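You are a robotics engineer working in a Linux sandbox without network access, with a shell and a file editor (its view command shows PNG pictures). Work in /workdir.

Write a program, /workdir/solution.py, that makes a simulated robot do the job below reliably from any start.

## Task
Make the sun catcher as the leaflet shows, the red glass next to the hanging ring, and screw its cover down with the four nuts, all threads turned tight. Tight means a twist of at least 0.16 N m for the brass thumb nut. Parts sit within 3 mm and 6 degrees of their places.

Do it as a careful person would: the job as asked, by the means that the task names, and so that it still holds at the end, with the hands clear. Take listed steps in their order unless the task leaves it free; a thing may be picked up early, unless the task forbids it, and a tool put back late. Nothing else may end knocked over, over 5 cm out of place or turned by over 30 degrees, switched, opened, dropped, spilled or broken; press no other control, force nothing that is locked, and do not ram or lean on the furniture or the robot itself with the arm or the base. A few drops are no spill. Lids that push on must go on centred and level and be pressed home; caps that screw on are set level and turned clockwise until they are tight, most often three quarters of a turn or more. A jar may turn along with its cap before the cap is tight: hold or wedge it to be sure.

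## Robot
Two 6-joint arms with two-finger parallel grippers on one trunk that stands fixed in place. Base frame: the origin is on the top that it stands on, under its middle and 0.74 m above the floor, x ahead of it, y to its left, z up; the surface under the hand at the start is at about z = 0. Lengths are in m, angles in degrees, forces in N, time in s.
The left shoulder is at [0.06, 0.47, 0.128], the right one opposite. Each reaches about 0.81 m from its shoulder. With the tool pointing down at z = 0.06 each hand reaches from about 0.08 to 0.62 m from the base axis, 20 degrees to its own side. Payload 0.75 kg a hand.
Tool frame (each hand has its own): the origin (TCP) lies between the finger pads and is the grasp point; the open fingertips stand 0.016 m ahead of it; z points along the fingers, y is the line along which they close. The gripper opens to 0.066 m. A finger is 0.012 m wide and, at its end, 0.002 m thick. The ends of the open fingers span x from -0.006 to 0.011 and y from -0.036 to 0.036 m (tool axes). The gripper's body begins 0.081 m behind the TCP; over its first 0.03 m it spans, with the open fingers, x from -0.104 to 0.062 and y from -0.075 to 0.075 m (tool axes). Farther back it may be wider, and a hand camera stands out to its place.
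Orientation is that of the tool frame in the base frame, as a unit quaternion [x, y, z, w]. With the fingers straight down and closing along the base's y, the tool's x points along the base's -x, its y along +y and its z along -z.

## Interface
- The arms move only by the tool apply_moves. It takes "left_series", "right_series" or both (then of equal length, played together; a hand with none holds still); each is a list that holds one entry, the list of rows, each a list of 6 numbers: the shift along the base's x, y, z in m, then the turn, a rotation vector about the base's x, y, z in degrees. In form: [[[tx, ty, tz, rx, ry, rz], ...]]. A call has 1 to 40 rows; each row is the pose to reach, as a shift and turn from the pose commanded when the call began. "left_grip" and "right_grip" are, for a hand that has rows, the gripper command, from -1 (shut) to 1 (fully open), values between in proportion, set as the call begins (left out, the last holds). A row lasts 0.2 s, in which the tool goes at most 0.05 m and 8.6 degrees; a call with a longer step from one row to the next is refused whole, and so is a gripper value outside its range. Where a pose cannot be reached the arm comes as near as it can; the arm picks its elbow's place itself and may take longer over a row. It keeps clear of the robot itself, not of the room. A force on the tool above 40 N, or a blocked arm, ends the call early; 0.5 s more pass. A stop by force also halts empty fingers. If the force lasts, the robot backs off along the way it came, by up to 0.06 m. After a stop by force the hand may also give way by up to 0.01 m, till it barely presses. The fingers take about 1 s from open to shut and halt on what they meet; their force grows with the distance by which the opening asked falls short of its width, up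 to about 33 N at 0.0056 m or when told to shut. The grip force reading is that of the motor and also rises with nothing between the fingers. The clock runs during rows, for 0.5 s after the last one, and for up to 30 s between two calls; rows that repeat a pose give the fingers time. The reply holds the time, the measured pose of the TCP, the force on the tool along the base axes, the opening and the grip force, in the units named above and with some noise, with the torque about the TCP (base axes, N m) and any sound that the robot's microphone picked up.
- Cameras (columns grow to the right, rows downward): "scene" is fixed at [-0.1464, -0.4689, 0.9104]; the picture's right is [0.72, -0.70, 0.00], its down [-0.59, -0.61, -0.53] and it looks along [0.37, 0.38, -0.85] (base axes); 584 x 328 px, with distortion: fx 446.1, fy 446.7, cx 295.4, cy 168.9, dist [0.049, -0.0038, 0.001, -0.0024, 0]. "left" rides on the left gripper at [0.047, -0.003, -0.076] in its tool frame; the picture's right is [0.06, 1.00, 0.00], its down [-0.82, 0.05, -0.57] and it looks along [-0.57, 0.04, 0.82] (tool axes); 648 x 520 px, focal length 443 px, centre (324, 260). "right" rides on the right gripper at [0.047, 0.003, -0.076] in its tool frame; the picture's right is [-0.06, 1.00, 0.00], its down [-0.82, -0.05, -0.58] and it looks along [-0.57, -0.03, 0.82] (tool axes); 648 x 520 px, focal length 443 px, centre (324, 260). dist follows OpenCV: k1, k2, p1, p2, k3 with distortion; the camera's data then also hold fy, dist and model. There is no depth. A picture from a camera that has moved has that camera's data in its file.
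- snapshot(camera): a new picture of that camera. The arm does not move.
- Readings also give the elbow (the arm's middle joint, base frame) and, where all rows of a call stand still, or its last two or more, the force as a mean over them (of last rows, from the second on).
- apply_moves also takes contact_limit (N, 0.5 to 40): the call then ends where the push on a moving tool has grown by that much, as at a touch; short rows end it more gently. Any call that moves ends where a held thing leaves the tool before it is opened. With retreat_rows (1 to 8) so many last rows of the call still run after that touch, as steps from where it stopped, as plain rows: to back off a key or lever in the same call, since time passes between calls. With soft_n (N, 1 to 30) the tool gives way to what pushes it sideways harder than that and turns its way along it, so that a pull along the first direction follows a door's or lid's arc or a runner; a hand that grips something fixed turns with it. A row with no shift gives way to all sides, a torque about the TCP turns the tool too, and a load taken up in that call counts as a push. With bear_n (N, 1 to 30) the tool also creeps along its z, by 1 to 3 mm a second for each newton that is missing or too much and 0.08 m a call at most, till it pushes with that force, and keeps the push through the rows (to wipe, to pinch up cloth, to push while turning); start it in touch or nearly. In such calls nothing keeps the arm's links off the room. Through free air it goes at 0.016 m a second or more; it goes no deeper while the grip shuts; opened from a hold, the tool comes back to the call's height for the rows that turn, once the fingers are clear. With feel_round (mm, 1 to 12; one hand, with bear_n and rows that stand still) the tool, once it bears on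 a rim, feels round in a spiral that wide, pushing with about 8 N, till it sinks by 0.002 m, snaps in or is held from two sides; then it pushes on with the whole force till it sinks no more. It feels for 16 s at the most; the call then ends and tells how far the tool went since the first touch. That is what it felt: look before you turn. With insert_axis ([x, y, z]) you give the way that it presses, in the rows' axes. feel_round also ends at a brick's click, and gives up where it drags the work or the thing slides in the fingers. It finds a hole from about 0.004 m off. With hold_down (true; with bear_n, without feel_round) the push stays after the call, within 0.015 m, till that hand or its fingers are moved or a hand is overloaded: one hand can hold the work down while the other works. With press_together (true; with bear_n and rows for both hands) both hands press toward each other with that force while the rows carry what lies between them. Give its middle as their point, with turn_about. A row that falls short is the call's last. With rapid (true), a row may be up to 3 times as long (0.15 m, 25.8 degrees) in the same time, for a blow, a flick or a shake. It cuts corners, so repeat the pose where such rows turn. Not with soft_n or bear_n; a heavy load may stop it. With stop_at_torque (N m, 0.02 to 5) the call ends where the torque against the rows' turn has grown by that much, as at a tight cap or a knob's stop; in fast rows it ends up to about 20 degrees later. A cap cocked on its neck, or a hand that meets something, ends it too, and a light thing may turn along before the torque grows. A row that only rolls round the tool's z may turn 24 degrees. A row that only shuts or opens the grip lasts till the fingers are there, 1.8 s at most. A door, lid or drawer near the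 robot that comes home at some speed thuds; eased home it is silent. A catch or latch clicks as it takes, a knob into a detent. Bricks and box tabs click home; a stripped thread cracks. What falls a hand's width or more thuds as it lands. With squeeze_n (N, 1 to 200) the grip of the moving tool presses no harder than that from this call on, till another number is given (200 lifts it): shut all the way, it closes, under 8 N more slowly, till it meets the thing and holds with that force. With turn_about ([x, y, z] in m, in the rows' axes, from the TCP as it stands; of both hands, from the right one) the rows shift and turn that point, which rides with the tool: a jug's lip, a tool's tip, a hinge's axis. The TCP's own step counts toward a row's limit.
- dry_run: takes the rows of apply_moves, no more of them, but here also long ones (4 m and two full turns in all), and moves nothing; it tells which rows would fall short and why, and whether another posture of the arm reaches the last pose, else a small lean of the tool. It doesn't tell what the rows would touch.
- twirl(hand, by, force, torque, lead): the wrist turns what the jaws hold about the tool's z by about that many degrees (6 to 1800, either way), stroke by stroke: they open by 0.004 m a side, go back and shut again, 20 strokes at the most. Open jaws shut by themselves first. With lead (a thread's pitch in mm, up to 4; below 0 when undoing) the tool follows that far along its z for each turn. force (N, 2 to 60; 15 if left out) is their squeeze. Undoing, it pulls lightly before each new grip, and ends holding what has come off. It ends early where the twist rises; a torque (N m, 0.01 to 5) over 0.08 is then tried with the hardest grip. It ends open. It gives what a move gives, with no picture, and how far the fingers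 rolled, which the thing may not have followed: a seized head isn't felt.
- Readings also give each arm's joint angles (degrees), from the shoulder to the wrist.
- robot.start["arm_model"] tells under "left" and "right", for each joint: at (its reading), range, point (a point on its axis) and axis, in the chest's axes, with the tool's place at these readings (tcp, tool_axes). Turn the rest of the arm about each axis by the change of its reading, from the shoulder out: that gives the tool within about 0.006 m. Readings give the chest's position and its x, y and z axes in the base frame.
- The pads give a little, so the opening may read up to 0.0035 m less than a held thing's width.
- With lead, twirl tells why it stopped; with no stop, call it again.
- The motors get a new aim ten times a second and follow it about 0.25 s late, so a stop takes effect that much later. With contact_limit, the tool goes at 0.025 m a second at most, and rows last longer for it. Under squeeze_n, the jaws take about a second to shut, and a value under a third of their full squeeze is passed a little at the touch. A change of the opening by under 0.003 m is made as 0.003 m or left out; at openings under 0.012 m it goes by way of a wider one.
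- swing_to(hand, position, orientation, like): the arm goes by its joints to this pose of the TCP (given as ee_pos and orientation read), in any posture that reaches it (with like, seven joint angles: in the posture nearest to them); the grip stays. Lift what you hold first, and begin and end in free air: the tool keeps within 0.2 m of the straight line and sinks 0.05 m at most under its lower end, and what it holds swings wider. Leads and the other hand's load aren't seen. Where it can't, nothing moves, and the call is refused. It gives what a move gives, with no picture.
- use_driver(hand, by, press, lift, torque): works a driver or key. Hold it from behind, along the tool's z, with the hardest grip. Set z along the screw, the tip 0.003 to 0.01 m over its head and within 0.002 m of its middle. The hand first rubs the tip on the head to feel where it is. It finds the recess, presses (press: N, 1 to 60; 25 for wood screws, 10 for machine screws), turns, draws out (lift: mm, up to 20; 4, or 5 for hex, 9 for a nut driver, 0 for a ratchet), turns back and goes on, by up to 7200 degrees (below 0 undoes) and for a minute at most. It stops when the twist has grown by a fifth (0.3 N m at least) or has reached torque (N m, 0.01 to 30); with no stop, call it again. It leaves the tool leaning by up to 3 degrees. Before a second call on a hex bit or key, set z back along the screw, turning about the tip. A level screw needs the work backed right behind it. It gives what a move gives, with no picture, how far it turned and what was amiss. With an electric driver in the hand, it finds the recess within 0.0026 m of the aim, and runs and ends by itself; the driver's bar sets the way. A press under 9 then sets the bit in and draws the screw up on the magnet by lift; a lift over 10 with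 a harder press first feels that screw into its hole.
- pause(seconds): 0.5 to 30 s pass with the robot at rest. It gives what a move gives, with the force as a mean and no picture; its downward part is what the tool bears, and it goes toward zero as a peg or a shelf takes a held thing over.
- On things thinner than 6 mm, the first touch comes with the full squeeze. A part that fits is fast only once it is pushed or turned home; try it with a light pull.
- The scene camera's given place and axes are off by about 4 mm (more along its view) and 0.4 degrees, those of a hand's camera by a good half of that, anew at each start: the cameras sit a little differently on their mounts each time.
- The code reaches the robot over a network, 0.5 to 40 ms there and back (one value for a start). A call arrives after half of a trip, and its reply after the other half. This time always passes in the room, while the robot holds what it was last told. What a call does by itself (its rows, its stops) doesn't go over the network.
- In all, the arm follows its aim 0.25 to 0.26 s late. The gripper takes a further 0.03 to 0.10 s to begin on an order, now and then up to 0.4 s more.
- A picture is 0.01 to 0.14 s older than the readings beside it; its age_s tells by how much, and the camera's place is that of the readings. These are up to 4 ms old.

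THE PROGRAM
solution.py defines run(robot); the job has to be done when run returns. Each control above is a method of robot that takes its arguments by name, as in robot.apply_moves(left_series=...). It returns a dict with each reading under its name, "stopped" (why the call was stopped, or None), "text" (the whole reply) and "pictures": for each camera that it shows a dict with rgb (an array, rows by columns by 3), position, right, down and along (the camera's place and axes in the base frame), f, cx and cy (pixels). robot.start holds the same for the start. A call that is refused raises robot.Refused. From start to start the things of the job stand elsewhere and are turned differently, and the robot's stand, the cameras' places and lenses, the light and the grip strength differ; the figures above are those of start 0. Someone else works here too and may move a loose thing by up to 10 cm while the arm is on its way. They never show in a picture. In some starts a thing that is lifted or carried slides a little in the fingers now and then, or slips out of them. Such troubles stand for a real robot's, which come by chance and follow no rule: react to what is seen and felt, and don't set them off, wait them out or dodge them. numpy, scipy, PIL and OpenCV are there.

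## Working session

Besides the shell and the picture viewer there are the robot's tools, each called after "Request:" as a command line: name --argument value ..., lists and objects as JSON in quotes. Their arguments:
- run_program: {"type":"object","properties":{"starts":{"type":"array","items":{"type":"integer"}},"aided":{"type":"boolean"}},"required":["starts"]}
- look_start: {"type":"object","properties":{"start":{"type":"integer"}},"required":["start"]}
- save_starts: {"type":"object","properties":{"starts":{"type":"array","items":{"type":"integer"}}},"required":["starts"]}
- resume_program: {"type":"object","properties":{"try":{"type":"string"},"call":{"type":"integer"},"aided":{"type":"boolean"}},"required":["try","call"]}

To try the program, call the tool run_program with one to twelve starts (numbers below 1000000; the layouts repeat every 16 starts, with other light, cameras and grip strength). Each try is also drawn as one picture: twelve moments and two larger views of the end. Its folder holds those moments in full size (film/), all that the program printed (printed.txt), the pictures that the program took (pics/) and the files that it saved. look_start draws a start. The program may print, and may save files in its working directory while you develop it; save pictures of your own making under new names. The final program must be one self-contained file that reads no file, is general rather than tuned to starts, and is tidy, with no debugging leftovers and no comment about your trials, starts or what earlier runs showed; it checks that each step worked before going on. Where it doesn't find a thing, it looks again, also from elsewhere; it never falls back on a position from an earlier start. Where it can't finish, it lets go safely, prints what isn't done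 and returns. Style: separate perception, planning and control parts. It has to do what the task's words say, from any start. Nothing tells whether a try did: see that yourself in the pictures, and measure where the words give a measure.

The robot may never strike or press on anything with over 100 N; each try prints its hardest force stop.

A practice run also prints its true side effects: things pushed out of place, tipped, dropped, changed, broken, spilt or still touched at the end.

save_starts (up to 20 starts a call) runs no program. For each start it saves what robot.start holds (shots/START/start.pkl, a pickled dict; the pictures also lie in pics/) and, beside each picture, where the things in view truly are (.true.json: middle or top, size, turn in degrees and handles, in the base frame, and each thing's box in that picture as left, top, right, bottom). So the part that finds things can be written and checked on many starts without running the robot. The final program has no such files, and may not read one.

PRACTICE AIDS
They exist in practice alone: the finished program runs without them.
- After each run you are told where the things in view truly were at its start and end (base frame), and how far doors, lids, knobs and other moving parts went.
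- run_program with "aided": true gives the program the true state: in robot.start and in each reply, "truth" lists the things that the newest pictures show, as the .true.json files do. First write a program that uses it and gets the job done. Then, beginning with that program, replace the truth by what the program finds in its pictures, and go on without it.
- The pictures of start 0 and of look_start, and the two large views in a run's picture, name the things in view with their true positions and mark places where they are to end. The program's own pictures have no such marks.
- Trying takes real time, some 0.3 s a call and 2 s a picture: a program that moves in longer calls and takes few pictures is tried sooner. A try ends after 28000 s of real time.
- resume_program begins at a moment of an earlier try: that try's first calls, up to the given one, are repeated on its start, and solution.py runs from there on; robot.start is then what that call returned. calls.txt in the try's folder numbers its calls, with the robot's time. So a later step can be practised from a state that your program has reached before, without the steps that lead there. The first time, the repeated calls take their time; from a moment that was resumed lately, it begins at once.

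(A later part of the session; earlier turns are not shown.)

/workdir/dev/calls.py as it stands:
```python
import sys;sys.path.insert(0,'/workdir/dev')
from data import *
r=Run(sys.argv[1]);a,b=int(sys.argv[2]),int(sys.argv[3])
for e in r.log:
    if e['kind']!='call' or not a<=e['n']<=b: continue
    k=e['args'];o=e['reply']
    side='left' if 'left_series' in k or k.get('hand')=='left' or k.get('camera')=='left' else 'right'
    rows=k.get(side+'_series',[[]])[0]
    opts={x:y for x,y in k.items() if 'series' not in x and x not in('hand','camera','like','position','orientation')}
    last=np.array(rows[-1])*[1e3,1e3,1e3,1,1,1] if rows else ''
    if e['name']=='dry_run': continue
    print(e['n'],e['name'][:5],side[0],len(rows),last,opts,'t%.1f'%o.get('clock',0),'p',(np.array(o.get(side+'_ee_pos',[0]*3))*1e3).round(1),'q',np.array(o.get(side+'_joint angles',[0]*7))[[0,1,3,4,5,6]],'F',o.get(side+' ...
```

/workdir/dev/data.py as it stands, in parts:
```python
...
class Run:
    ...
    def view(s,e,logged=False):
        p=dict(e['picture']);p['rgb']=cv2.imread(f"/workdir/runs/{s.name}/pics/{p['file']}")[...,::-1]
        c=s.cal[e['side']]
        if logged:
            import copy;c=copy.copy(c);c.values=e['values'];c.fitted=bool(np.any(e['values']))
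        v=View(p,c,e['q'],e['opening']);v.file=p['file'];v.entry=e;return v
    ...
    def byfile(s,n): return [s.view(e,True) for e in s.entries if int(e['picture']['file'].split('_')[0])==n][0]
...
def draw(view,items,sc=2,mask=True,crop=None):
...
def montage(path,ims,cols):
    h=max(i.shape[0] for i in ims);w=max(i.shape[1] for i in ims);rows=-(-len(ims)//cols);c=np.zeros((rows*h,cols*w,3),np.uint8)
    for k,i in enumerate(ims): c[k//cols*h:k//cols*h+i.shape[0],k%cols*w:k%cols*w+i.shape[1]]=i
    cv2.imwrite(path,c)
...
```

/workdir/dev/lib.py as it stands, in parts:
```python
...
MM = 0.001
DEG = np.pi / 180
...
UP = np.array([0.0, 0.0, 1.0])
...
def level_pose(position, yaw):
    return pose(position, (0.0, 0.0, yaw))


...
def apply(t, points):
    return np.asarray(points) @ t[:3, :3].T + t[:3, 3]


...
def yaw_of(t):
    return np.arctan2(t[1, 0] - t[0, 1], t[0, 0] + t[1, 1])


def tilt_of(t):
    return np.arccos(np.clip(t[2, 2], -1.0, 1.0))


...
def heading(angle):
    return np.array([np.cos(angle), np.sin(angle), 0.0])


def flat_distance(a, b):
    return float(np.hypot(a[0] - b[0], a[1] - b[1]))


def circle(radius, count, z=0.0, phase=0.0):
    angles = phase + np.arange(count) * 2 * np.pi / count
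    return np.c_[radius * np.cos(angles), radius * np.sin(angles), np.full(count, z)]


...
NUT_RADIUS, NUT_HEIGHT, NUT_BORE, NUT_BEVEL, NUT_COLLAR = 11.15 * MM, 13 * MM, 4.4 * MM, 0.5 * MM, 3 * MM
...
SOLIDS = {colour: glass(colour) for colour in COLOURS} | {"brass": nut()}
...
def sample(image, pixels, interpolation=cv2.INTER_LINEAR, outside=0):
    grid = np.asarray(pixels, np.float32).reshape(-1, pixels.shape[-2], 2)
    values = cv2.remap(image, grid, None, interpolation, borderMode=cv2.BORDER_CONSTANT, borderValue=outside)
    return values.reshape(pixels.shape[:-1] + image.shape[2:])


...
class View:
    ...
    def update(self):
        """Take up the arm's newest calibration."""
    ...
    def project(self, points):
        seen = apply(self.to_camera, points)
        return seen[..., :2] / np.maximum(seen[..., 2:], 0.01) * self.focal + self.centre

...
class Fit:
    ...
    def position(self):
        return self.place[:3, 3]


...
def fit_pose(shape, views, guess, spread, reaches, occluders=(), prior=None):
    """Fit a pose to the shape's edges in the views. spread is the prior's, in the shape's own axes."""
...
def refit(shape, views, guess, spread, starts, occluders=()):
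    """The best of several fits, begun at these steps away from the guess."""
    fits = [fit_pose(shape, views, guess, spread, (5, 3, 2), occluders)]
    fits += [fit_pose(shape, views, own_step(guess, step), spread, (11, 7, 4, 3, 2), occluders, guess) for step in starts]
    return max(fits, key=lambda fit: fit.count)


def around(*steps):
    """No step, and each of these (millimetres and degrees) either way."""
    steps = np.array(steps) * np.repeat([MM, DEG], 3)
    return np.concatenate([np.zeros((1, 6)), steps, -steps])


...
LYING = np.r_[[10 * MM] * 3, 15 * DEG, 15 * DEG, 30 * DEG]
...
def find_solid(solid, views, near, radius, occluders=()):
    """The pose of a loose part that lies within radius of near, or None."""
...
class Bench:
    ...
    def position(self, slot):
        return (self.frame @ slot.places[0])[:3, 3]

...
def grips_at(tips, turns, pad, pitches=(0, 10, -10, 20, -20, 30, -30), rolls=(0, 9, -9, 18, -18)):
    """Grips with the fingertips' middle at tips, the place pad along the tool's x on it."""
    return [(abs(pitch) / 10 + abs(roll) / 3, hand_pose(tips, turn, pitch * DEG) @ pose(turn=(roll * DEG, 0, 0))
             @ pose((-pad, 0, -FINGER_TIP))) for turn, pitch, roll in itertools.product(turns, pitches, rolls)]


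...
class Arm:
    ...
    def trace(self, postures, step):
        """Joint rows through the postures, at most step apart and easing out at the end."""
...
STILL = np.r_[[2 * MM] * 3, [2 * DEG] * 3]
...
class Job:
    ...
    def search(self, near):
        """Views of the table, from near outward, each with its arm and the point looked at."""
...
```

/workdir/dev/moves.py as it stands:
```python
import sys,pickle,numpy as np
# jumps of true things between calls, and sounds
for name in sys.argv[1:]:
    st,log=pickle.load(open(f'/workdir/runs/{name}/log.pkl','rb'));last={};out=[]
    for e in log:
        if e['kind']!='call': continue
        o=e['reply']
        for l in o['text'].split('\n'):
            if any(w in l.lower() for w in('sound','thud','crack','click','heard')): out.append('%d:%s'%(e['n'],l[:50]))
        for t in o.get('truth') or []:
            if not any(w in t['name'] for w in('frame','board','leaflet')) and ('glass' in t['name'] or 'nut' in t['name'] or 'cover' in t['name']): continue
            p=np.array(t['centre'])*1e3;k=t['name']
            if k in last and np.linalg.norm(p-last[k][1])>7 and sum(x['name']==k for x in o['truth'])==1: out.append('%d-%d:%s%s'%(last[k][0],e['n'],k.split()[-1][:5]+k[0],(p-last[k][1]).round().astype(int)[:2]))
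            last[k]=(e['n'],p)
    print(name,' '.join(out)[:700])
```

View /workdir/dev/a.png

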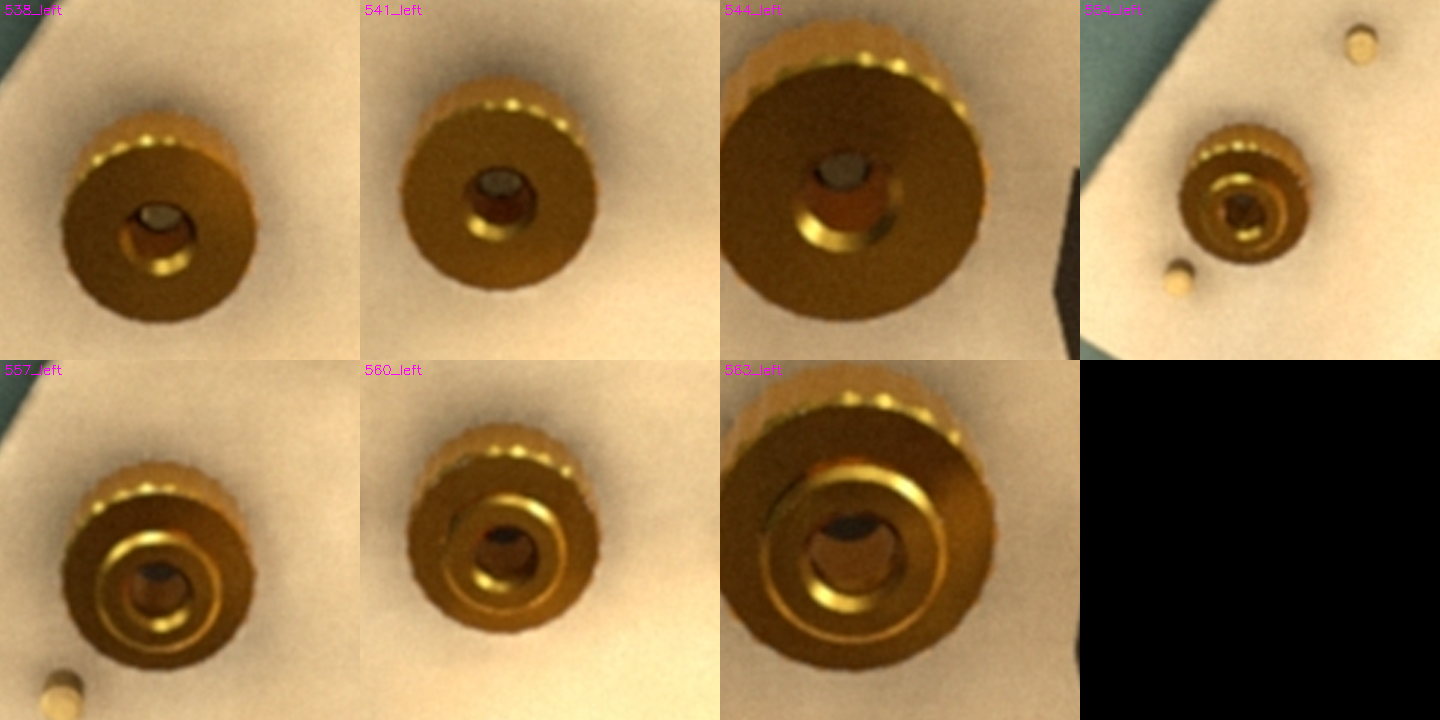

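```bash
cd /workdir && python - <<'E'
import sys;sys.path.insert(0,'/workdir/dev')
from data import *
r=Run('021_start6')
for a in r.kin: print(a,np.degrees(r.kin[a].limits).T,r.kin[a].points,r.kin[a].axes.round(2),np.degrees(r.kin[a].home),r.kin[a].clockwise)
E
for s in 6 12; do n=$(grep -m1 "cannot reach" runs/021_start$s/trace.txt | awk '{print $1}'); grep -m1 -B12 "cannot reach" runs/021_start$s/trace.txt | cut -c1-150; python dev/calls.py 021_start$s $((n-2)) $n | cut -c1-260; done
n=$(grep -m1 "!! enter" runs/021_start18/trace.txt | awk '{print $1}'); grep -m1 -B26 "!! enter" runs/021_start18/trace.txt | cut -c1-220; python dev/calls.py 021_start18 $((n-6)) $((n+3)) | cut -c1-260
```

```text
left [[-175. -104.    2. -175. -105. -175.]
 [ 175.   70.  178.  175.  126.  175.]] [[ 0.06  0.47  0.08]
 [ 0.06  0.47  0.13]
 [ 0.16  0.26  0.32]
 [ 0.25  0.09  0.38]
 [ 0.29 -0.    0.41]
 [ 0.29  0.    0.3 ]] [[ 0.    0.   -1.  ]
 [ 0.9   0.44  0.  ]
 [ 0.9   0.44  0.  ]
 [-0.42  0.86 -0.28]
 [ 0.9   0.44 -0.  ]
 [ 0.01 -0.02  1.  ]] [ 64.06  39.38  34.21   0.11 107.74  63.51] -1.0
right [[-175. -104.    2. -175. -105. -175.]
 [ 175.   70.  178.  175.  126.  175.]] [[ 0.06 -0.47  0.08]
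 [ 0.06 -0.47  0.13]
 [ 0.09 -0.44  0.43]
 [ 0.21 -0.3   0.49]
 [ 0.27 -0.22  0.52]
 [ 0.27 -0.23  0.42]] [[ 0.    0.    1.  ]
 [-0.75  0.66  0.  ]
 [-0.75  0.66  0.  ]
 [ 0.63  0.72  0.3 ]
 [-0.75  0.66 -0.  ]
 [-0.01 -0.02 -1.  ]] [ 48.94  -3.74  76.54  -0.03 108.33  48.78] 1.0
 441  544.1    take L brass2 [125 154 8 y0 t1]
 441  544.1      grasp L -> lean 0 room 71 stretch 323 stops 2 
 444  546.2      refit #490 -> <-0.4 0.4 -0.4|0.9 0.1 -0.9> s0.93 v1.00 
 446  547.2      settle L -> True [-0.5  1.   0.1] 
 447  548.4      settle L -> True [ 0.1 -0.6  1. ] 
 448  549.5      grip L 0.000 -> 21.3 
 449  551.2      refit #495 -> <0.1 -1.0 -0.7|0.9 2.9 -0.1> s0.92 v0.71 
 449  551.2    bring L brass2 L
 452  554.7      refit #498 -> <0.0 0.0 -0.1|-1.3 -3.1 0.1> s0.72 v0.74 
 452  554.7      track #498 True <-1.8 0.7 0.3|0.1 -0.1 0.4>
 452  554.7    = [-59 -59 21 y-60 t0] 
 452  554.7    enter L L [-59 -59 21 y-60 t0] 0.013
 452  554.7    !! enter the left arm cannot reach [ 0.26 -0.09  0.06]
450 snaps l 0  {} t0.0 p [0. 0. 0.] q [0 0 0 0 0 0] F None T None w None 
452 apply l 14 [ 141.39 -238.7     2.75   -1.16   -5.82  -53.19] {} t554.7 p [259.2 -96.5  70.7] q [ 70.3  56.3  29.1   0.9  89.2 -11.4] F [-8.4, 17.7, -2.2] T [-0.02, -0.07, 0.16] w 0.0213 
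 136  150.8      refit #159 -> <0.2 -2.6 -4.3|-2.7 1.6 -0.2> s0.90 v0.78 
 136  150.8      offset R -> <3.3 -1.3 11.4|-2.6 0.6 -0.6> 
 138  151.9      refit #161 -> <-0.4 2.3 4.3|2.2 -1.2 0.1> s0.81 v0.80 
 138  151.9      offset R -> <0.2 1.5 13.8|1.9 -0.8 0.2> 
 140  153.0      refit #163 -> <-0.0 0.8 1.6|3.6 -1.0 0.3> s0.81 v0.79 
 140  153.0      offset R -> <0.2 1.4 15.5|4.2 -0.3 0.3> 
 142  154.3      refit #165 -> <-0.0 -0.0 0.1|-0.2 -0.1 -0.0> s0.83 v0.80 
 142  154.3      offset R -> <-0.2 1.9 14.6|0.8 -0.5 0.2> 
 144  155.4      refit #167 -> <-0.1 0.1 0.4|0.1 0.5 -0.1> s0.85 v0.80 
 144  155.4      offset R -> <-0.4 1.8 14.8|0.3 0.1 0.3> 
 146  156.4      refit #169 -> <0.1 0.3 0.2|1.4 -1.3 0.2> s0.87 v0.79 
 146  156.4      offset R -> <-0.4 1.7 15.1|2.0 -1.0 0.3> 
 146  156.4    !! enter the right arm cannot reach [0.37 0.03 0.03]
144 apply r 2 [ 3.25 -2.89 -1.59 -0.14  0.29 -0.44] {} t155.4 p [365.6  38.4  37.7] q [ 57.4  62.5  23.1   4.8  94.3 132.6] F [-10.2, -14.4, 2.3] T [0.04, -0.14, 0.13] w 0.0339 
145 snaps r 0  {} t0.0 p [0. 0. 0.] q [0 0 0 0 0 0] F None T None w None 
146 apply r 2 [-1.05  0.77 12.71  0.89 -0.99  0.14] {} t156.4 p [365.5  38.   37.7] q [ 57.4  61.8  24.4   4.7  93.5 132.7] F [10.8, 18.7, 2.3] T [-0.05, 0.1, 0.13] w 0.0339 
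 221  235.3      examine R blue (96 -343 12)
 228  245.4        find_solid #256 #259 -> fit([95 -339 9 y-62 t1] s0.89 v1.00 n230) 
 228  245.4      = [95 -339 9 y-62 t1] 
 228  245.4    = R [95 -339 9 y-62 t1] 
 228  245.4    take R blue3 [95 -339 9 y-62 t1]
 228  245.4      dry run refused right hand would fall short: row 5, 6, 7 (row 5: the arm would meet the robot's body; short by 0.009 m and 0.0
 228  245.4      dry run refused right hand would fall short: row 4, 5, 6, 7 (row 4: the arm would meet the robot's body; short by 0.026 m and 
 228  245.4      grasp R -> lean 31 room 23 stretch 141 stops 2 
 233  247.9      refit #264 -> <1.5 -1.7 -1.6|-0.6 -0.2 -0.7> s0.81 v1.00 
 235  249.2      settle R -> True [ 1.3 -1.1 -0.9] 
 236  250.5      settle R -> True [ 0.7 -0.3 -1.3] 
 237  251.6      grip R 0.000 -> 35.6 
 238  253.3      refit #270 -> <0.2 -0.8 -0.1|-0.6 1.2 -1.0> s0.70 v0.85 
 238  253.3    bring R blue3 R
 241  259.7      refit #273 -> <0.0 -0.4 -0.4|0.2 -0.2 -0.1> s0.85 v0.84 
 241  259.7    = [-48 20 -0 y158 t0] 
 241  259.7    enter R R [-48 20 -0 y158 t0] 0.009
 243  261.3      refit #275 -> <-0.3 0.8 0.6|0.4 -0.3 0.3> s0.79 v0.84 
 243  261.3      offset R -> <-0.4 -3.1 11.0|-1.0 0.2 0.4> 
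 245  262.4      refit #277 -> <0.2 -0.6 -0.3|-0.4 0.2 -0.4> s0.81 v0.86 
 245  262.4      offset R -> <-0.7 -0.1 11.4|0.1 0.3 -0.6> 
 247  263.7      offset R -> <-0.4 0.5 7.8|0.3 -0.1 0.0> 
 248  280.6      press R -> : [0.0002, -0.0049, -0.0012] F[-0.  1.  9.] 
 248  280.6      offset R -> <-0.1 -3.9 7.2|1.8 -0.9 0.5> 
 251  283.4      refit #284 -> <-0.0 2.1 0.7|12.1 -0.0 5.2> s0.71 v0.81 
 251  283.4      track #284 False <0.0 0.0 0.0|0.0 0.0 0.0>
 251  283.4    !! enter the frame is no longer where it was
245 apply r 2 [ 0.88  2.34  6.99  1.29 -0.26 -0.42] {} t262.4 p [241.   49.7  40.2] q [69.7 27.  95.2  7.2 25.5  5.7] F [1.7, 4.3, 1.4] T [-0.15, 0.11, -0.05] w 0.0356 
246 snaps r 0  {} t0.0 p [0. 0. 0.] q [0 0 0 0 0 0] F None T None w None 
247 apply r 3 [  6.26  -3.86 -14.8   -1.04   0.18   0.15] {} t263.7 p [241.1  50.2  36.6] q [69.7 27.3 95.5  7.5 24.6  4.6] F [-2.7, -4.8, 7.5] T [-0.15, -0.01, -0.07] w 0.0356 
248 apply r 3 [0. 0. 0. 0. 0. 0.] {'bear_n': 6, 'feel_round': 4, 'insert_axis': [0, 0, -1]} t280.6 p [241.3  45.1  35.9] q [69.4 26.3 98.3  9.3 21.2  2. ] F [-0.9, 5.8, 8.4] T [-0.11, 0.08, 0.18] w 0.0353 
249 apply r 2 [ 0.  0. 12.  0.  0.  0.] {} t281.5 p [242.7  41.2  35.6] q [68.8 26.  98.4 10.7 22.5  0.3] F [0.4, 7.9, 1.6] T [0.2, -0.06, -0.04] w 0.0353 
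250 swing r 0  {} t282.3 p [243.   41.1  35.7] q [68.7 26.  98.3 11.1 22.6 -0.2] F [0.8, 1.8, 0.3] T [-0.18, 0.08, -0.03] w 0.0353 
251 apply r 3 [-4.03 10.9   1.34 -1.35  0.52 -0.51] {} t283.4 p [244.1  45.6  37. ] q [69.2 27.  95.7  7.3 25.5  4.6] F [-3.5, -12.7, 1.3] T [0.09, -0.1, -0.04] w 0.0353 
252 snaps r 0  {} t0.0 p [0. 0. 0.] q [0 0 0 0 0 0] F None T None w None 
253 apply r 5 [ 0.  0. 45.  0.  0.  0.] {} t285.1 p [238.7  49.7  68.2] q [69.9 24.8 92.2  5.8 32.5  6.4] F [1.0, 0.6, -6.2] T [0.12, -0.06, 0.08] w 0.0353 
254 apply r 5 [ 0.  0. 45.  0.  0.  0.] {} t286.6 p [238.9  50.8 111.7] q [69.9 21.8 87.9  4.9 39.7  7.6] F [0.3, 0.2, -6.0] T [0.12, -0.08, 0.05] w 0.0353 
```

```bash
cd /workdir && grep -n "take . brass" runs/021_start15/trace.txt | cut -c1-120; python dev/moves.py 021_start15 | head -12
```

```text
357: 391  451.4    take L brass0 [123 153 7 y-27 t2]
431: 476  598.4    take L brass2 [160 213 7 y-11 t2]
500: 544  729.2    take L brass1 [156 296 7 y1 t2]
589: 660  908.0    take L brass3 [243 74 37 y-27 t1]
605: 683  936.2    take R brass3 [159 -48 36 y-32 t2]
650: 785 1055.2    take R brass3 [303 -229 43 y-4 t2]
666: 806 1077.6    take R brass3 [371 -104 37 y4 t2]
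694: 851 1126.3    take R brass3 [348 -217 36 y-8 t2]
721: 892 1168.8    take R brass3 [346 -220 35 y8 t4]
737: 913 1190.6    take R brass3 [286 -132 36 y-10 t1]
765: 958 1239.5    take R brass3 [345 -221 36 y-5 t2]
792: 999 1281.0    take R brass3 [349 -228 36 y9 t6]
808:1021 1303.6    take R brass3 [205 -172 35 y-3 t2]
836:1065 1350.4    take R brass3 [336 -279 36 y33 t1]
021_start15 670-671:framer[-53 -61] 671-672:framer[-2 -1] 693-694:framer[165 -49] 693-694:boards[ 27 -39] 696-697:framer[ -51 -176] 696-697:boards[  8 -66] 792-793:framer[ 0 -2] 795-796:framer[ 32 103] 642-806:leafls[11 -1] 817-818:framer[-10  56] 820-821:framer[ -33 -170] 817-821:boards[ -33 -144] 858-859:framer[-1 -2] 861-862:framer[  8 166] 864-865:framer[ -23 -166] 899-900:framer[-1 -1] 902-903:framer[-22  89] 903-904:framer[0 2] 921-922:framer[ 0 -2] 924-925:framer[44 81] 927-928:framer[ -23 -168] 965-966:framer[-1 -2] 968-969:framer[ 21 169] 971-972:framer[ -28 -169] 1007-1008:framer[-1  0] 1010-1011:framer[-76  56] 1011-1012:framer[0 1] 1028-1029:framer[-1 -2] 1031-1032:framer[ 87 123] 1034-1035:
```

```bash
cd /workdir && cat > dev/probe4.py <<'E'
import sys;sys.path.insert(0,'/workdir/dev')
from data import *
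def gap(tool,o=.046):
    f=np.array([[-3,6,-13],[7,6,-13],[-18,17,-50],[19,17,-50]])*MM+[0,o/2,0]
    b=np.array([[x,s*7,-98] for x in(-110,-25,61) for s in(-1,1)]+[[x,s*65,-97] for x in(-23,29) for s in(-1,1)])*MM
    X=apply(tool,np.r_[f,f*[1,-1,1],b])
    h=np.linalg.norm(np.maximum(np.abs(X[:,:2])-.029,0),axis=-1)-.045
    return (np.hypot(np.maximum(h,0),np.maximum(0,X[:,2]-.074))-.039).min()
sq=(np.pi/2,-np.pi/2);tips=1*MM*UP
def grips(pitches,rolls,corner,dev=(0,),pads=(3,)):
    G=[]
    for pad in pads:
        G+=[g for _,g in grips_at(tips,np.add.outer(sq,np.radians(dev)).ravel(),pad*MM,pitches,rolls)]
    if corner:
        for s in(1,-1):
            d=heading(s*22.5*DEG);n=heading(s*112.5*DEG);c=np.array([17.5,-s*22.1,0])*MM+n*20.4*MM
            G+=[g for _,g in grips_at(c+tips,[s*22.5*DEG,s*22.5*DEG+np.pi],3*MM,pitches,rolls)]
    return G
P=(0,10,-10,20,-20,30,-30)
for name,G in (('par',grips(P,[0],0)),('par+roll8',grips(P,[0,8,-8],0)),('corner',grips(P,[0],1)),('corner+dev',grips(P,[0],1,(0,12,-12))),('corner+dev+pad',grips(P,[0],1,(0,12,-12),(3,-1,7))),('corner+roll',grips(P,[0,8,-8],1))):
    print('%-16s'%name,' '.join('%3.0f'%(1e3*max(gap(level_pose(.127*heading(65*DEG)+.009*UP,(65+y)*DEG)@g) for g in G)) for y in range(0,360,15)))
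    print(' '*16,'layouts',[round(1e3*max(gap(level_pose(np.array([x-60,yy+470,9])*MM,np.arctan2(yy+470,x-60)+y*DEG)@g) for g in G)) for x,yy,y in((152,-369,88),(110,-353,-51),(101,-339,-133),(102,-331,103),(161,-352,179),(79,-342,25),(80,-323,39))])
E
python dev/probe4.py
```

```text
par              -26 -27 -17  -7   1   9  17  18  11   3  -5 -16 -26 -27 -17  -7   1   9  17  18  11   3  -5 -16
                 layouts [25, 7, 6, 39, -6, -15, 14]
par+roll8        -16 -17 -10  -3   4  11  18  19  13   6  -1  -9 -16 -17 -10  -3   4  11  18  19  13   6  -1  -9
                 layouts [26, 10, 10, 41, 4, -5, 21]
corner            22  21  26  22  13   9  17  18  11   3   5  11   7   6  12   6   1   9  17  18  11  12  21  27
                 layouts [25, 8, 19, 39, 27, 32, 47]
corner+dev        22  21  26  22  13  15  19  18  17   9   5  11   7   6  12   6   8  15  19  18  17  12  21  27
                 layouts [25, 13, 19, 39, 27, 32, 47]
corner+dev+pad    22  21  26  22  13  19  23  21  20  12   5  11   7   6  12   6  11  19  23  21  20  12  21  27
                 layouts [29, 17, 19, 42, 27, 32, 47]
corner+roll       24  23  27  24  15  11  18  19  13   6   7  12   9   7  13   8   4  11  18  19  13  14  23  28
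                 layouts [26, 11, 21, 41, 29, 34, 50]
```

```bash
cd /workdir && python - <<'E'
import sys;sys.path.insert(0,'/workdir/dev')
from data import *
import re,glob
out=[]
for p in sorted(glob.glob('runs/021_*')):
    r=Run(p[5:]);E={int(e['picture']['file'].split('_')[0]):e for e in r.entries};kind=None
    for l in open(p+'/trace.txt'):
        m=re.search(r'examine \w (\w+) ',l)
        if m: kind=m[1]
        m=re.search(r'find_solid ((?:#\d+ )+)-> fit\(\[(-?\d+) (-?\d+) (-?\d+) y(-?\d+) t(\d+)\] s([\d.]+) v([\d.]+) n(\d+)',l)
        if not m: continue
        ns=[int(x[1:]) for x in m[1].split()];pos=np.array([m[2],m[3],m[4]],float)*MM
        T=[t for n in ns for t in E[n]['truth'] or [] if kind in t['name']]
        t=min(T,key=lambda t:flat_distance(t['centre'],pos),default=None)
        d=flat_distance(t['centre'],pos) if t else 1
        out.append((kind,len(ns),float(m[7]),d,p[14:],ns,int(m[6]),t['tilt'] if t else -1,int(m[9])))
for k in('glass','brass'):
  for n in(2,3):
    O=[o for o in out if (o[0]=='brass')==(k=='brass') and o[1]==n]
    print(k,n,'true',np.percentile([o[2] for o in O if o[3]<.02],[0,5,25,50]),len([o for o in O if o[3]<.02]),'false',sorted(o[2] for o in O if o[3]>=.02)[-12:])
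for o in out:
    if o[3]<.02 and o[2]<.75: print(o)
E
```

```text
glass 2 true [0.67 0.72 0.88 0.94] 114 false []
glass 3 true [0.61 0.63 0.74 0.93] 22 false []
brass 2 true [0.7  0.75 0.88 0.92] 52 false [0.26, 0.28, 0.28, 0.29, 0.29, 0.3, 0.3, 0.39, 0.42, 0.46, 0.49, 0.57]
brass 3 true [0.85 0.85 0.86 0.87] 4 false [0.4, 0.43, 0.46]
('green', 2, 0.71, 0.0028284271247461927, '10', [329, 332], 12, 0, 235)
('amber', 2, 0.74, 0.0030000000000000027, '12', [101, 105], 6, 0, 234)
('orange', 2, 0.68, 0.008544003745317538, '13', [188, 191], 5, 0, 224)
('amber', 2, 0.73, 0.0028284271247462317, '14', [102, 105], 6, 0, 240)
('blue', 3, 0.63, 0.0022360679774998163, '14', [299, 302, 306], 9, 0, 332)
('blue', 3, 0.69, 0.0022360679774998163, '14', [375, 378, 381], 5, 0, 343)
('green', 2, 0.7, 0.0014142135623730963, '14', [406, 409], 9, 15, 245)
('green', 3, 0.61, 0.0020000000000000018, '14', [406, 409, 413], 8, 15, 317)
('amber', 2, 0.73, 0.01029563014098701, '15', [98, 102], 6, 0, 248)
('red', 2, 0.68, 0.006708203932499325, '15', [131, 135], 32, 36, 223)
('red', 3, 0.74, 0.006708203932499325, '15', [131, 135, 138], 33, 36, 372)
('brass', 2, 0.7, 0.007000000000000006, '15', [835, 838], 26, 0, 128)
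('brass', 2, 0.7, 0.008602325267042589, '15', [1120, 1123], 8, 0, 129)
('amber', 2, 0.71, 0.00499999999999996, '16', [98, 102], 6, 0, 242)
('amber', 3, 0.67, 0.005830951894845258, '16', [123, 126, 130], 6, 0, 363)
('amber', 2, 0.74, 0.0036055512754639926, '7', [98, 102], 6, 0, 238)
('amber', 3, 0.69, 0.004242640687119289, '7', [98, 102, 106], 6, 0, 340)
('blue', 2, 0.67, 0.0050000000000000044, '7', [288, 292], 6, 0, 218)
```

```bash
cd /workdir && cat > /tmp/f.py <<'E'
import sys;sys.path.insert(0,'/workdir/dev')
from data import *
C=[('green',10,[329,332]),('amber',12,[101,105]),('orange',13,[188,191]),('amber',14,[102,105]),('blue',14,[299,302,306]),('blue',14,[375,378,381]),('green',14,[406,409,413]),('amber',15,[98,102]),('red',15,[131,135]),('brass',15,[835,838]),('amber',16,[98,102]),('amber',16,[123,126,130]),('amber',7,[98,102,106]),('blue',7,[288,292])]
import re
ims=[]
for kind,s,ns in C:
    r=Run('021_start%d'%s);V=[r.byfile(n) for n in ns]
    l=[l for l in open('runs/021_start%d/trace.txt'%s) if 'find_solid '+' '.join('#%d'%n for n in ns)+' ->' in l][0]
    pos=np.array(re.search(r'\[(-?\d+) (-?\d+) (-?\d+)',l).groups(),float)*MM;pos[2]=.012
    t0=time.time();f=find_solid(SOLIDS[kind],V,pos,.03);t1=time.time()
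    g=refit(SOLIDS[kind],V,f.place,LYING,around((0,0,3,0,0,0),(0,0,0,8,0,0),(0,0,0,0,8,0)));t2=time.time()
    lv=level_pose(f.position,yaw_of(f.place))
    h=max((fit_pose(SOLIDS[kind],V,lv,LYING,rr) for rr in((3,2,2),(5,3,2))),key=lambda f:f.count)
    h2=fit_pose(SOLIDS[kind],V,lv,LYING*[1,1,1,.02,.02,1],(8,5,3,2));h3=fit_pose(SOLIDS[kind],V,h2.place,LYING,(3,2))
    print(kind,s,' | '.join('s%.2f t%2.0f z%2.0f'%(x.support,tilt_of(x.place)/DEG,x.position[2]*1e3) for x in(f,g,h,h2,h3)),'%.2f %.2f'%(t1-t0,t2-t1))
    if len(ims)<8 and s in(14,16): ims+=[draw(v,[(SOLIDS[kind],f.place)],2,False,(v.project(f.position),85)) for v in V[:2]]
montage('dev/a.png',ims,4)
E
python /tmp/f.py
```

```text
green 10 s0.71 t12 z18 | s0.97 t 0 z17 | s0.96 t 0 z17 | s0.98 t 0 z17 | s0.97 t 0 z17 0.25 0.13
amber 12 s0.74 t 6 z17 | s0.92 t 0 z17 | s0.93 t 0 z17 | s0.92 t 0 z17 | s0.93 t 0 z17 0.15 0.12
orange 13 s0.68 t 5 z19 | s0.97 t 0 z18 | s0.97 t 0 z18 | s0.97 t 0 z18 | s0.97 t 0 z18 0.18 0.14
amber 14 s0.73 t 6 z16 | s0.82 t 1 z16 | s0.93 t 0 z16 | s0.93 t 0 z16 | s0.94 t 0 z16 0.16 0.15
blue 14 s0.63 t 9 z15 | s0.92 t 0 z16 | s0.92 t 0 z16 | s0.92 t 0 z16 | s0.92 t 0 z16 0.29 0.20
blue 14 s0.69 t 5 z15 | s0.92 t 0 z16 | s0.92 t 0 z16 | s0.92 t 0 z16 | s0.91 t 0 z16 0.33 0.24
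green 14 s0.61 t 8 z15 | s0.95 t14 z15 | s0.61 t 7 z16 | s0.42 t 1 z13 | s0.45 t 3 z14 0.30 0.23Traceback (most recent call last):
  File "/tmp/f.py", line 8, in <module>
    l=[l for l in open('runs/021_start%d/trace.txt'%s) if 'find_solid '+' '.join('#%d'%n for n in ns)+' ->' in l][0]
      ~~~~~~~~~~~~~~~~~~~~~~~~~~~~~~~~~~~~~~~~~~~~~~~~~~~~~~~~~~~~~~~~~~~~~~~~~~~~~~~~~~~~~~~~~~~~~~~~~~~~~~~~~~~^^^
IndexError: list index out of range
```

```bash
cd /workdir && cat > dev/moved.py <<'E'
import sys;sys.path.insert(0,'/workdir/dev')
from data import *
# loose things that turn up at a new place although no gripper was shut near the old one
for name in sys.argv[1:]:
    r=Run(name);known=[];out=[]
    first=True
    for e in r.log:
        if e['kind']!='call': continue
        o=e['reply'];T=o.get('truth') or []
        for a in('left','right'):
            if a+'_ee_pos' in o:
                p=np.array(o[a+'_ee_pos'])
                for k in known:
                    if np.linalg.norm(p-k['c'])<.045: k['touched']=True
        for t in T:
            c=np.array(t['centre']);same=[k for k in known if k['name']==t['name'] and np.linalg.norm(k['c']-c)<.006]
            if same: same[0].update(c=c,n=e['n']);continue
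            held=any(a+'_ee_pos' in o and np.linalg.norm(np.array(o[a+'_ee_pos'])-c)<.06 for a in('left','right'))
            cnt={'brass thumb nut':4}.get(t['name'],2 if 'wedge' in t['name'] else 1)
            old=[k for k in known if k['name']==t['name']]
            if e['n']>60 and c[2]<.03 and not held and any(not k['touched'] and np.linalg.norm(k['c']-c)<.11 and not any(u['name']==k['name'] and np.linalg.norm(np.array(u['centre'])-k['c'])<.006 for u in T) for k in old) and len(old)>=cnt:
                k=min((k for k in old if not k['touched']),key=lambda k:np.linalg.norm(k['c']-c))
                out.append('%d(%d) %s %s->%s'%(e['n'],k['n'],t['name'][:8],(k['c']*1e3).round(),(c*1e3).round()))
            known.append(dict(name=t['name'],c=c,touched=held or c[2]>.03,n=e['n']))
    print(name,*out[:4],sep='\n   ')
E
python dev/moved.py $(ls runs | grep 021_)
```

```text
021_start10
   501(490) brass th [173. 263.   7.]->[242. 190.  15.]
021_start11
021_start12
021_start13
021_start14
021_start15
   671(670) round po [311.  18.  26.]->[258. -43.  27.]
   671(670) amber gl [301.  19.  19.]->[249. -49.  19.]
   671(670) red glas [349.  36.  18.]->[273.  -4.  19.]
   671(671) red glas [273.  -4.  19.]->[298. -34.  16.]
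021_start16
021_start18
021_start6
021_start7
021_start8
021_start9
   166(165) orange g [ 337. -179.   17.]->[ 271. -185.   17.]
```

```bash
cd /workdir && sed -n 587,600p runs/021_start15/trace.txt | cut -c1-150; python dev/calls.py 021_start15 666 671 | cut -c1-220;  python dev/calls.py 021_start15 550 553 | cut -c1-220; cat > dev/collar.py <<'E'
import sys;sys.path.insert(0,'/workdir/dev')
from data import *
import glob,re
def collar(view,place):
    rings=np.stack([circle(r*MM,36,NUT_HEIGHT/2) for r in np.arange(5.5,9.6,.5)])
    px=view.project(apply(place,rings))
    b=sample(view.rgb.mean(axis=2),px)
    free=(sample(view.fingers,px,cv2.INTER_NEAREST,1)==0).all(axis=0)
    rough=np.abs(b[2:]-2*b[1:-1]+b[:-2]).max(axis=0)/(b.mean()+5)
    span=np.ptp(b,axis=0)/(b.mean()+5)
    return np.median(rough[free]),np.median(span[free]),np.percentile(span[free],70)
if __name__=='__main__':
  res={0:[],180:[]}
  for p in sorted(glob.glob('runs/021_*')):
    r=Run(p[5:]);E={int(e['picture']['file'].split('_')[0]):e for e in r.entries};kind=None
    for l in open(p+'/trace.txt'):
        m=re.search(r'examine \w (\w+) ',l)
        if m: kind=m[1]
        m=re.search(r'find_solid ((?:#\d+ )+)-> fit\(\[(-?\d+) (-?\d+) (-?\d+) y(-?\d+) t(\d+)\] s([\d.]+)',l)
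        if not m or kind!='brass' or float(m[7])<.65: continue
        ns=[int(x[1:]) for x in m[1].split()];pos=np.array([m[2],m[3],m[4]],float)*MM
        t=min((t for n in ns for t in E[n]['truth'] if kind in t['name']),key=lambda t:flat_distance(t['centre'],pos))
        V=[r.byfile(n) for n in ns];f=find_solid(SOLIDS['brass'],V,pos,.03)
        for v in V:
            g=fit_pose(SOLIDS['brass'],[v],f.place,STILL if 0 else np.r_[[MM]*3,[DEG]*3],(3,2))
            res[180 if t['tilt']>90 else 0].append((*collar(v,g.place),int(p[14:]),int(v.file.split('_')[0]),pos[2]))
  for k,R in res.items():
    R=np.array(R);print(k,len(R));print(np.percentile(R[:,:3],[0,10,50,90,97,100],axis=0).T);print(R[np.argsort(-R[:,1])][:5])
E
python dev/collar.py
```

```text
 660  908.0      = [243 74 37 y-27 t1] 
 660  908.0    = L [243 74 37 y-27 t1] 
 660  908.0    take L brass3 [243 74 37 y-27 t1]
 660  908.0      grasp L -> lean 0 room 99 stretch 436 stops 1 
 663  910.0      refit #716 -> <0.4 0.4 -0.4|0.2 0.5 -0.5> s0.85 v1.00 
 665  911.0      settle L -> True [-0.1 -0.5 -0.4] 
 666  912.3      settle L -> True [ 0.1  0.4 -0.2] 
 667  913.6      grip L 0.000 -> 21.8 
 668  915.0      refit #722 -> <-0.1 -0.3 -1.0|1.9 2.6 2.0> s0.86 v0.76 
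 668  915.0    bring L brass3 L
 668  915.0    set_down L (353 -50 34)
 673  920.9      press L ->  F[-1.  9.  3.] 
 674  922.0      grip L 0.032 -> 32.3 
 675  923.6    seek brass3
666 apply l 4 [ -3.71   2.54 -16.41   0.56   0.26   0.14] {} t912.3 p [249.5  77.6  47.3] q [ 64.4  22.2  94.8  -0.4  63.1 -50.2] F [0.0, -1.7, 3.0] T [0.09, 0.11, 0.0] w 0.033 
667 apply l 2 [0. 0. 0. 0. 0. 0.] {'left_grip': -1.0} t913.6 p [249.   77.7  45.9] q [ 64.4  22.4  94.8  -0.4  63.1 -49.8] F [-1.2, 2.4, 3.8] T [-0.13, 0.06, -0.09] w 0.0218 
668 apply l 4 [ 2.29 -4.56 34.07 -1.54 -0.79  0.26] {} t915.0 p [247.7  79.4  58.6] q [ 64.5  21.7  93.3  -0.4  66.4 -49.8] F [0.8, -2.7, -12.0] T [-0.02, 0.03, 0.04] w 0.0218 
669 snaps l 0  {} t0.0 p [0. 0. 0.] q [0 0 0 0 0 0] F None T None w None 
671 apply l 10 [ -86.94 -124.23   -7.51   -1.53   -1.64   25.4 ] {} t917.7 p [169.7 -44.   59.5] q [79.2 38.3 64.8 -3.2 76.8 -8.6] F [-2.1, 17.1, -5.6] T [-0.1, 0.19, -0.07] w 0.0219 
550 apply l 4 [ -2.21   4.54 -15.12   0.66   0.39  -0.16] {} t734.3 p [159.4 298.4  19.6] q [ 62.1 -14.  149.6  -3.2  43.6  37.5] F [-1.1, -0.7, 4.6] T [0.08, 0.08, 0.13] w 0.033 
551 apply l 2 [0. 0. 0. 0. 0. 0.] {'left_grip': -1.0} t735.4 p [159.2 298.7  18.8] q [ 62.1 -13.8 149.6  -3.1  43.5  37.4] F [-2.9, 0.2, 4.1] T [-0.01, -0.04, 0.06] w 0.0219 
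552 apply l 6 [ 1.62 -4.58 55.9  -1.   -0.79 -0.21] {} t737.1 p [159.6 298.2  68.8] q [ 62.2 -22.1 144.4  -2.7  57.1  36.6] F [0.7, 0.9, -4.9] T [-0.08, -0.02, 0.01] w 0.0219 
553 snaps l 0  {} t0.0 p [0. 0. 0.] q [0 0 0 0 0 0] F None T None w None 
0 112
[[0.01 0.03 0.05 0.09 0.11 0.12]
 [0.03 0.04 0.07 0.13 0.15 0.18]
 [0.04 0.06 0.09 0.22 0.24 0.33]]
[[  0.05   0.18   0.32  15.   838.     0.04]
 [  0.05   0.17   0.23   7.   711.     0.01]
 [  0.04   0.16   0.33  15.   734.     0.04]
 [  0.05   0.16   0.23  15.   838.     0.04]
 [  0.06   0.15   0.24  11.   702.     0.01]]
180 4
[[0.46 0.48 0.55 0.59 0.6  0.6 ]
 [0.47 0.5  0.58 0.63 0.64 0.64]
 [0.63 0.64 0.78 0.96 0.97 0.98]]
[[  0.6    0.64   0.9   10.   571.     0.01]
 [  0.57   0.6    0.98  10.   557.     0.01]
 [  0.53   0.55   0.65  10.   574.     0.01]
 [  0.46   0.47   0.63  10.   560.     0.01]]
```

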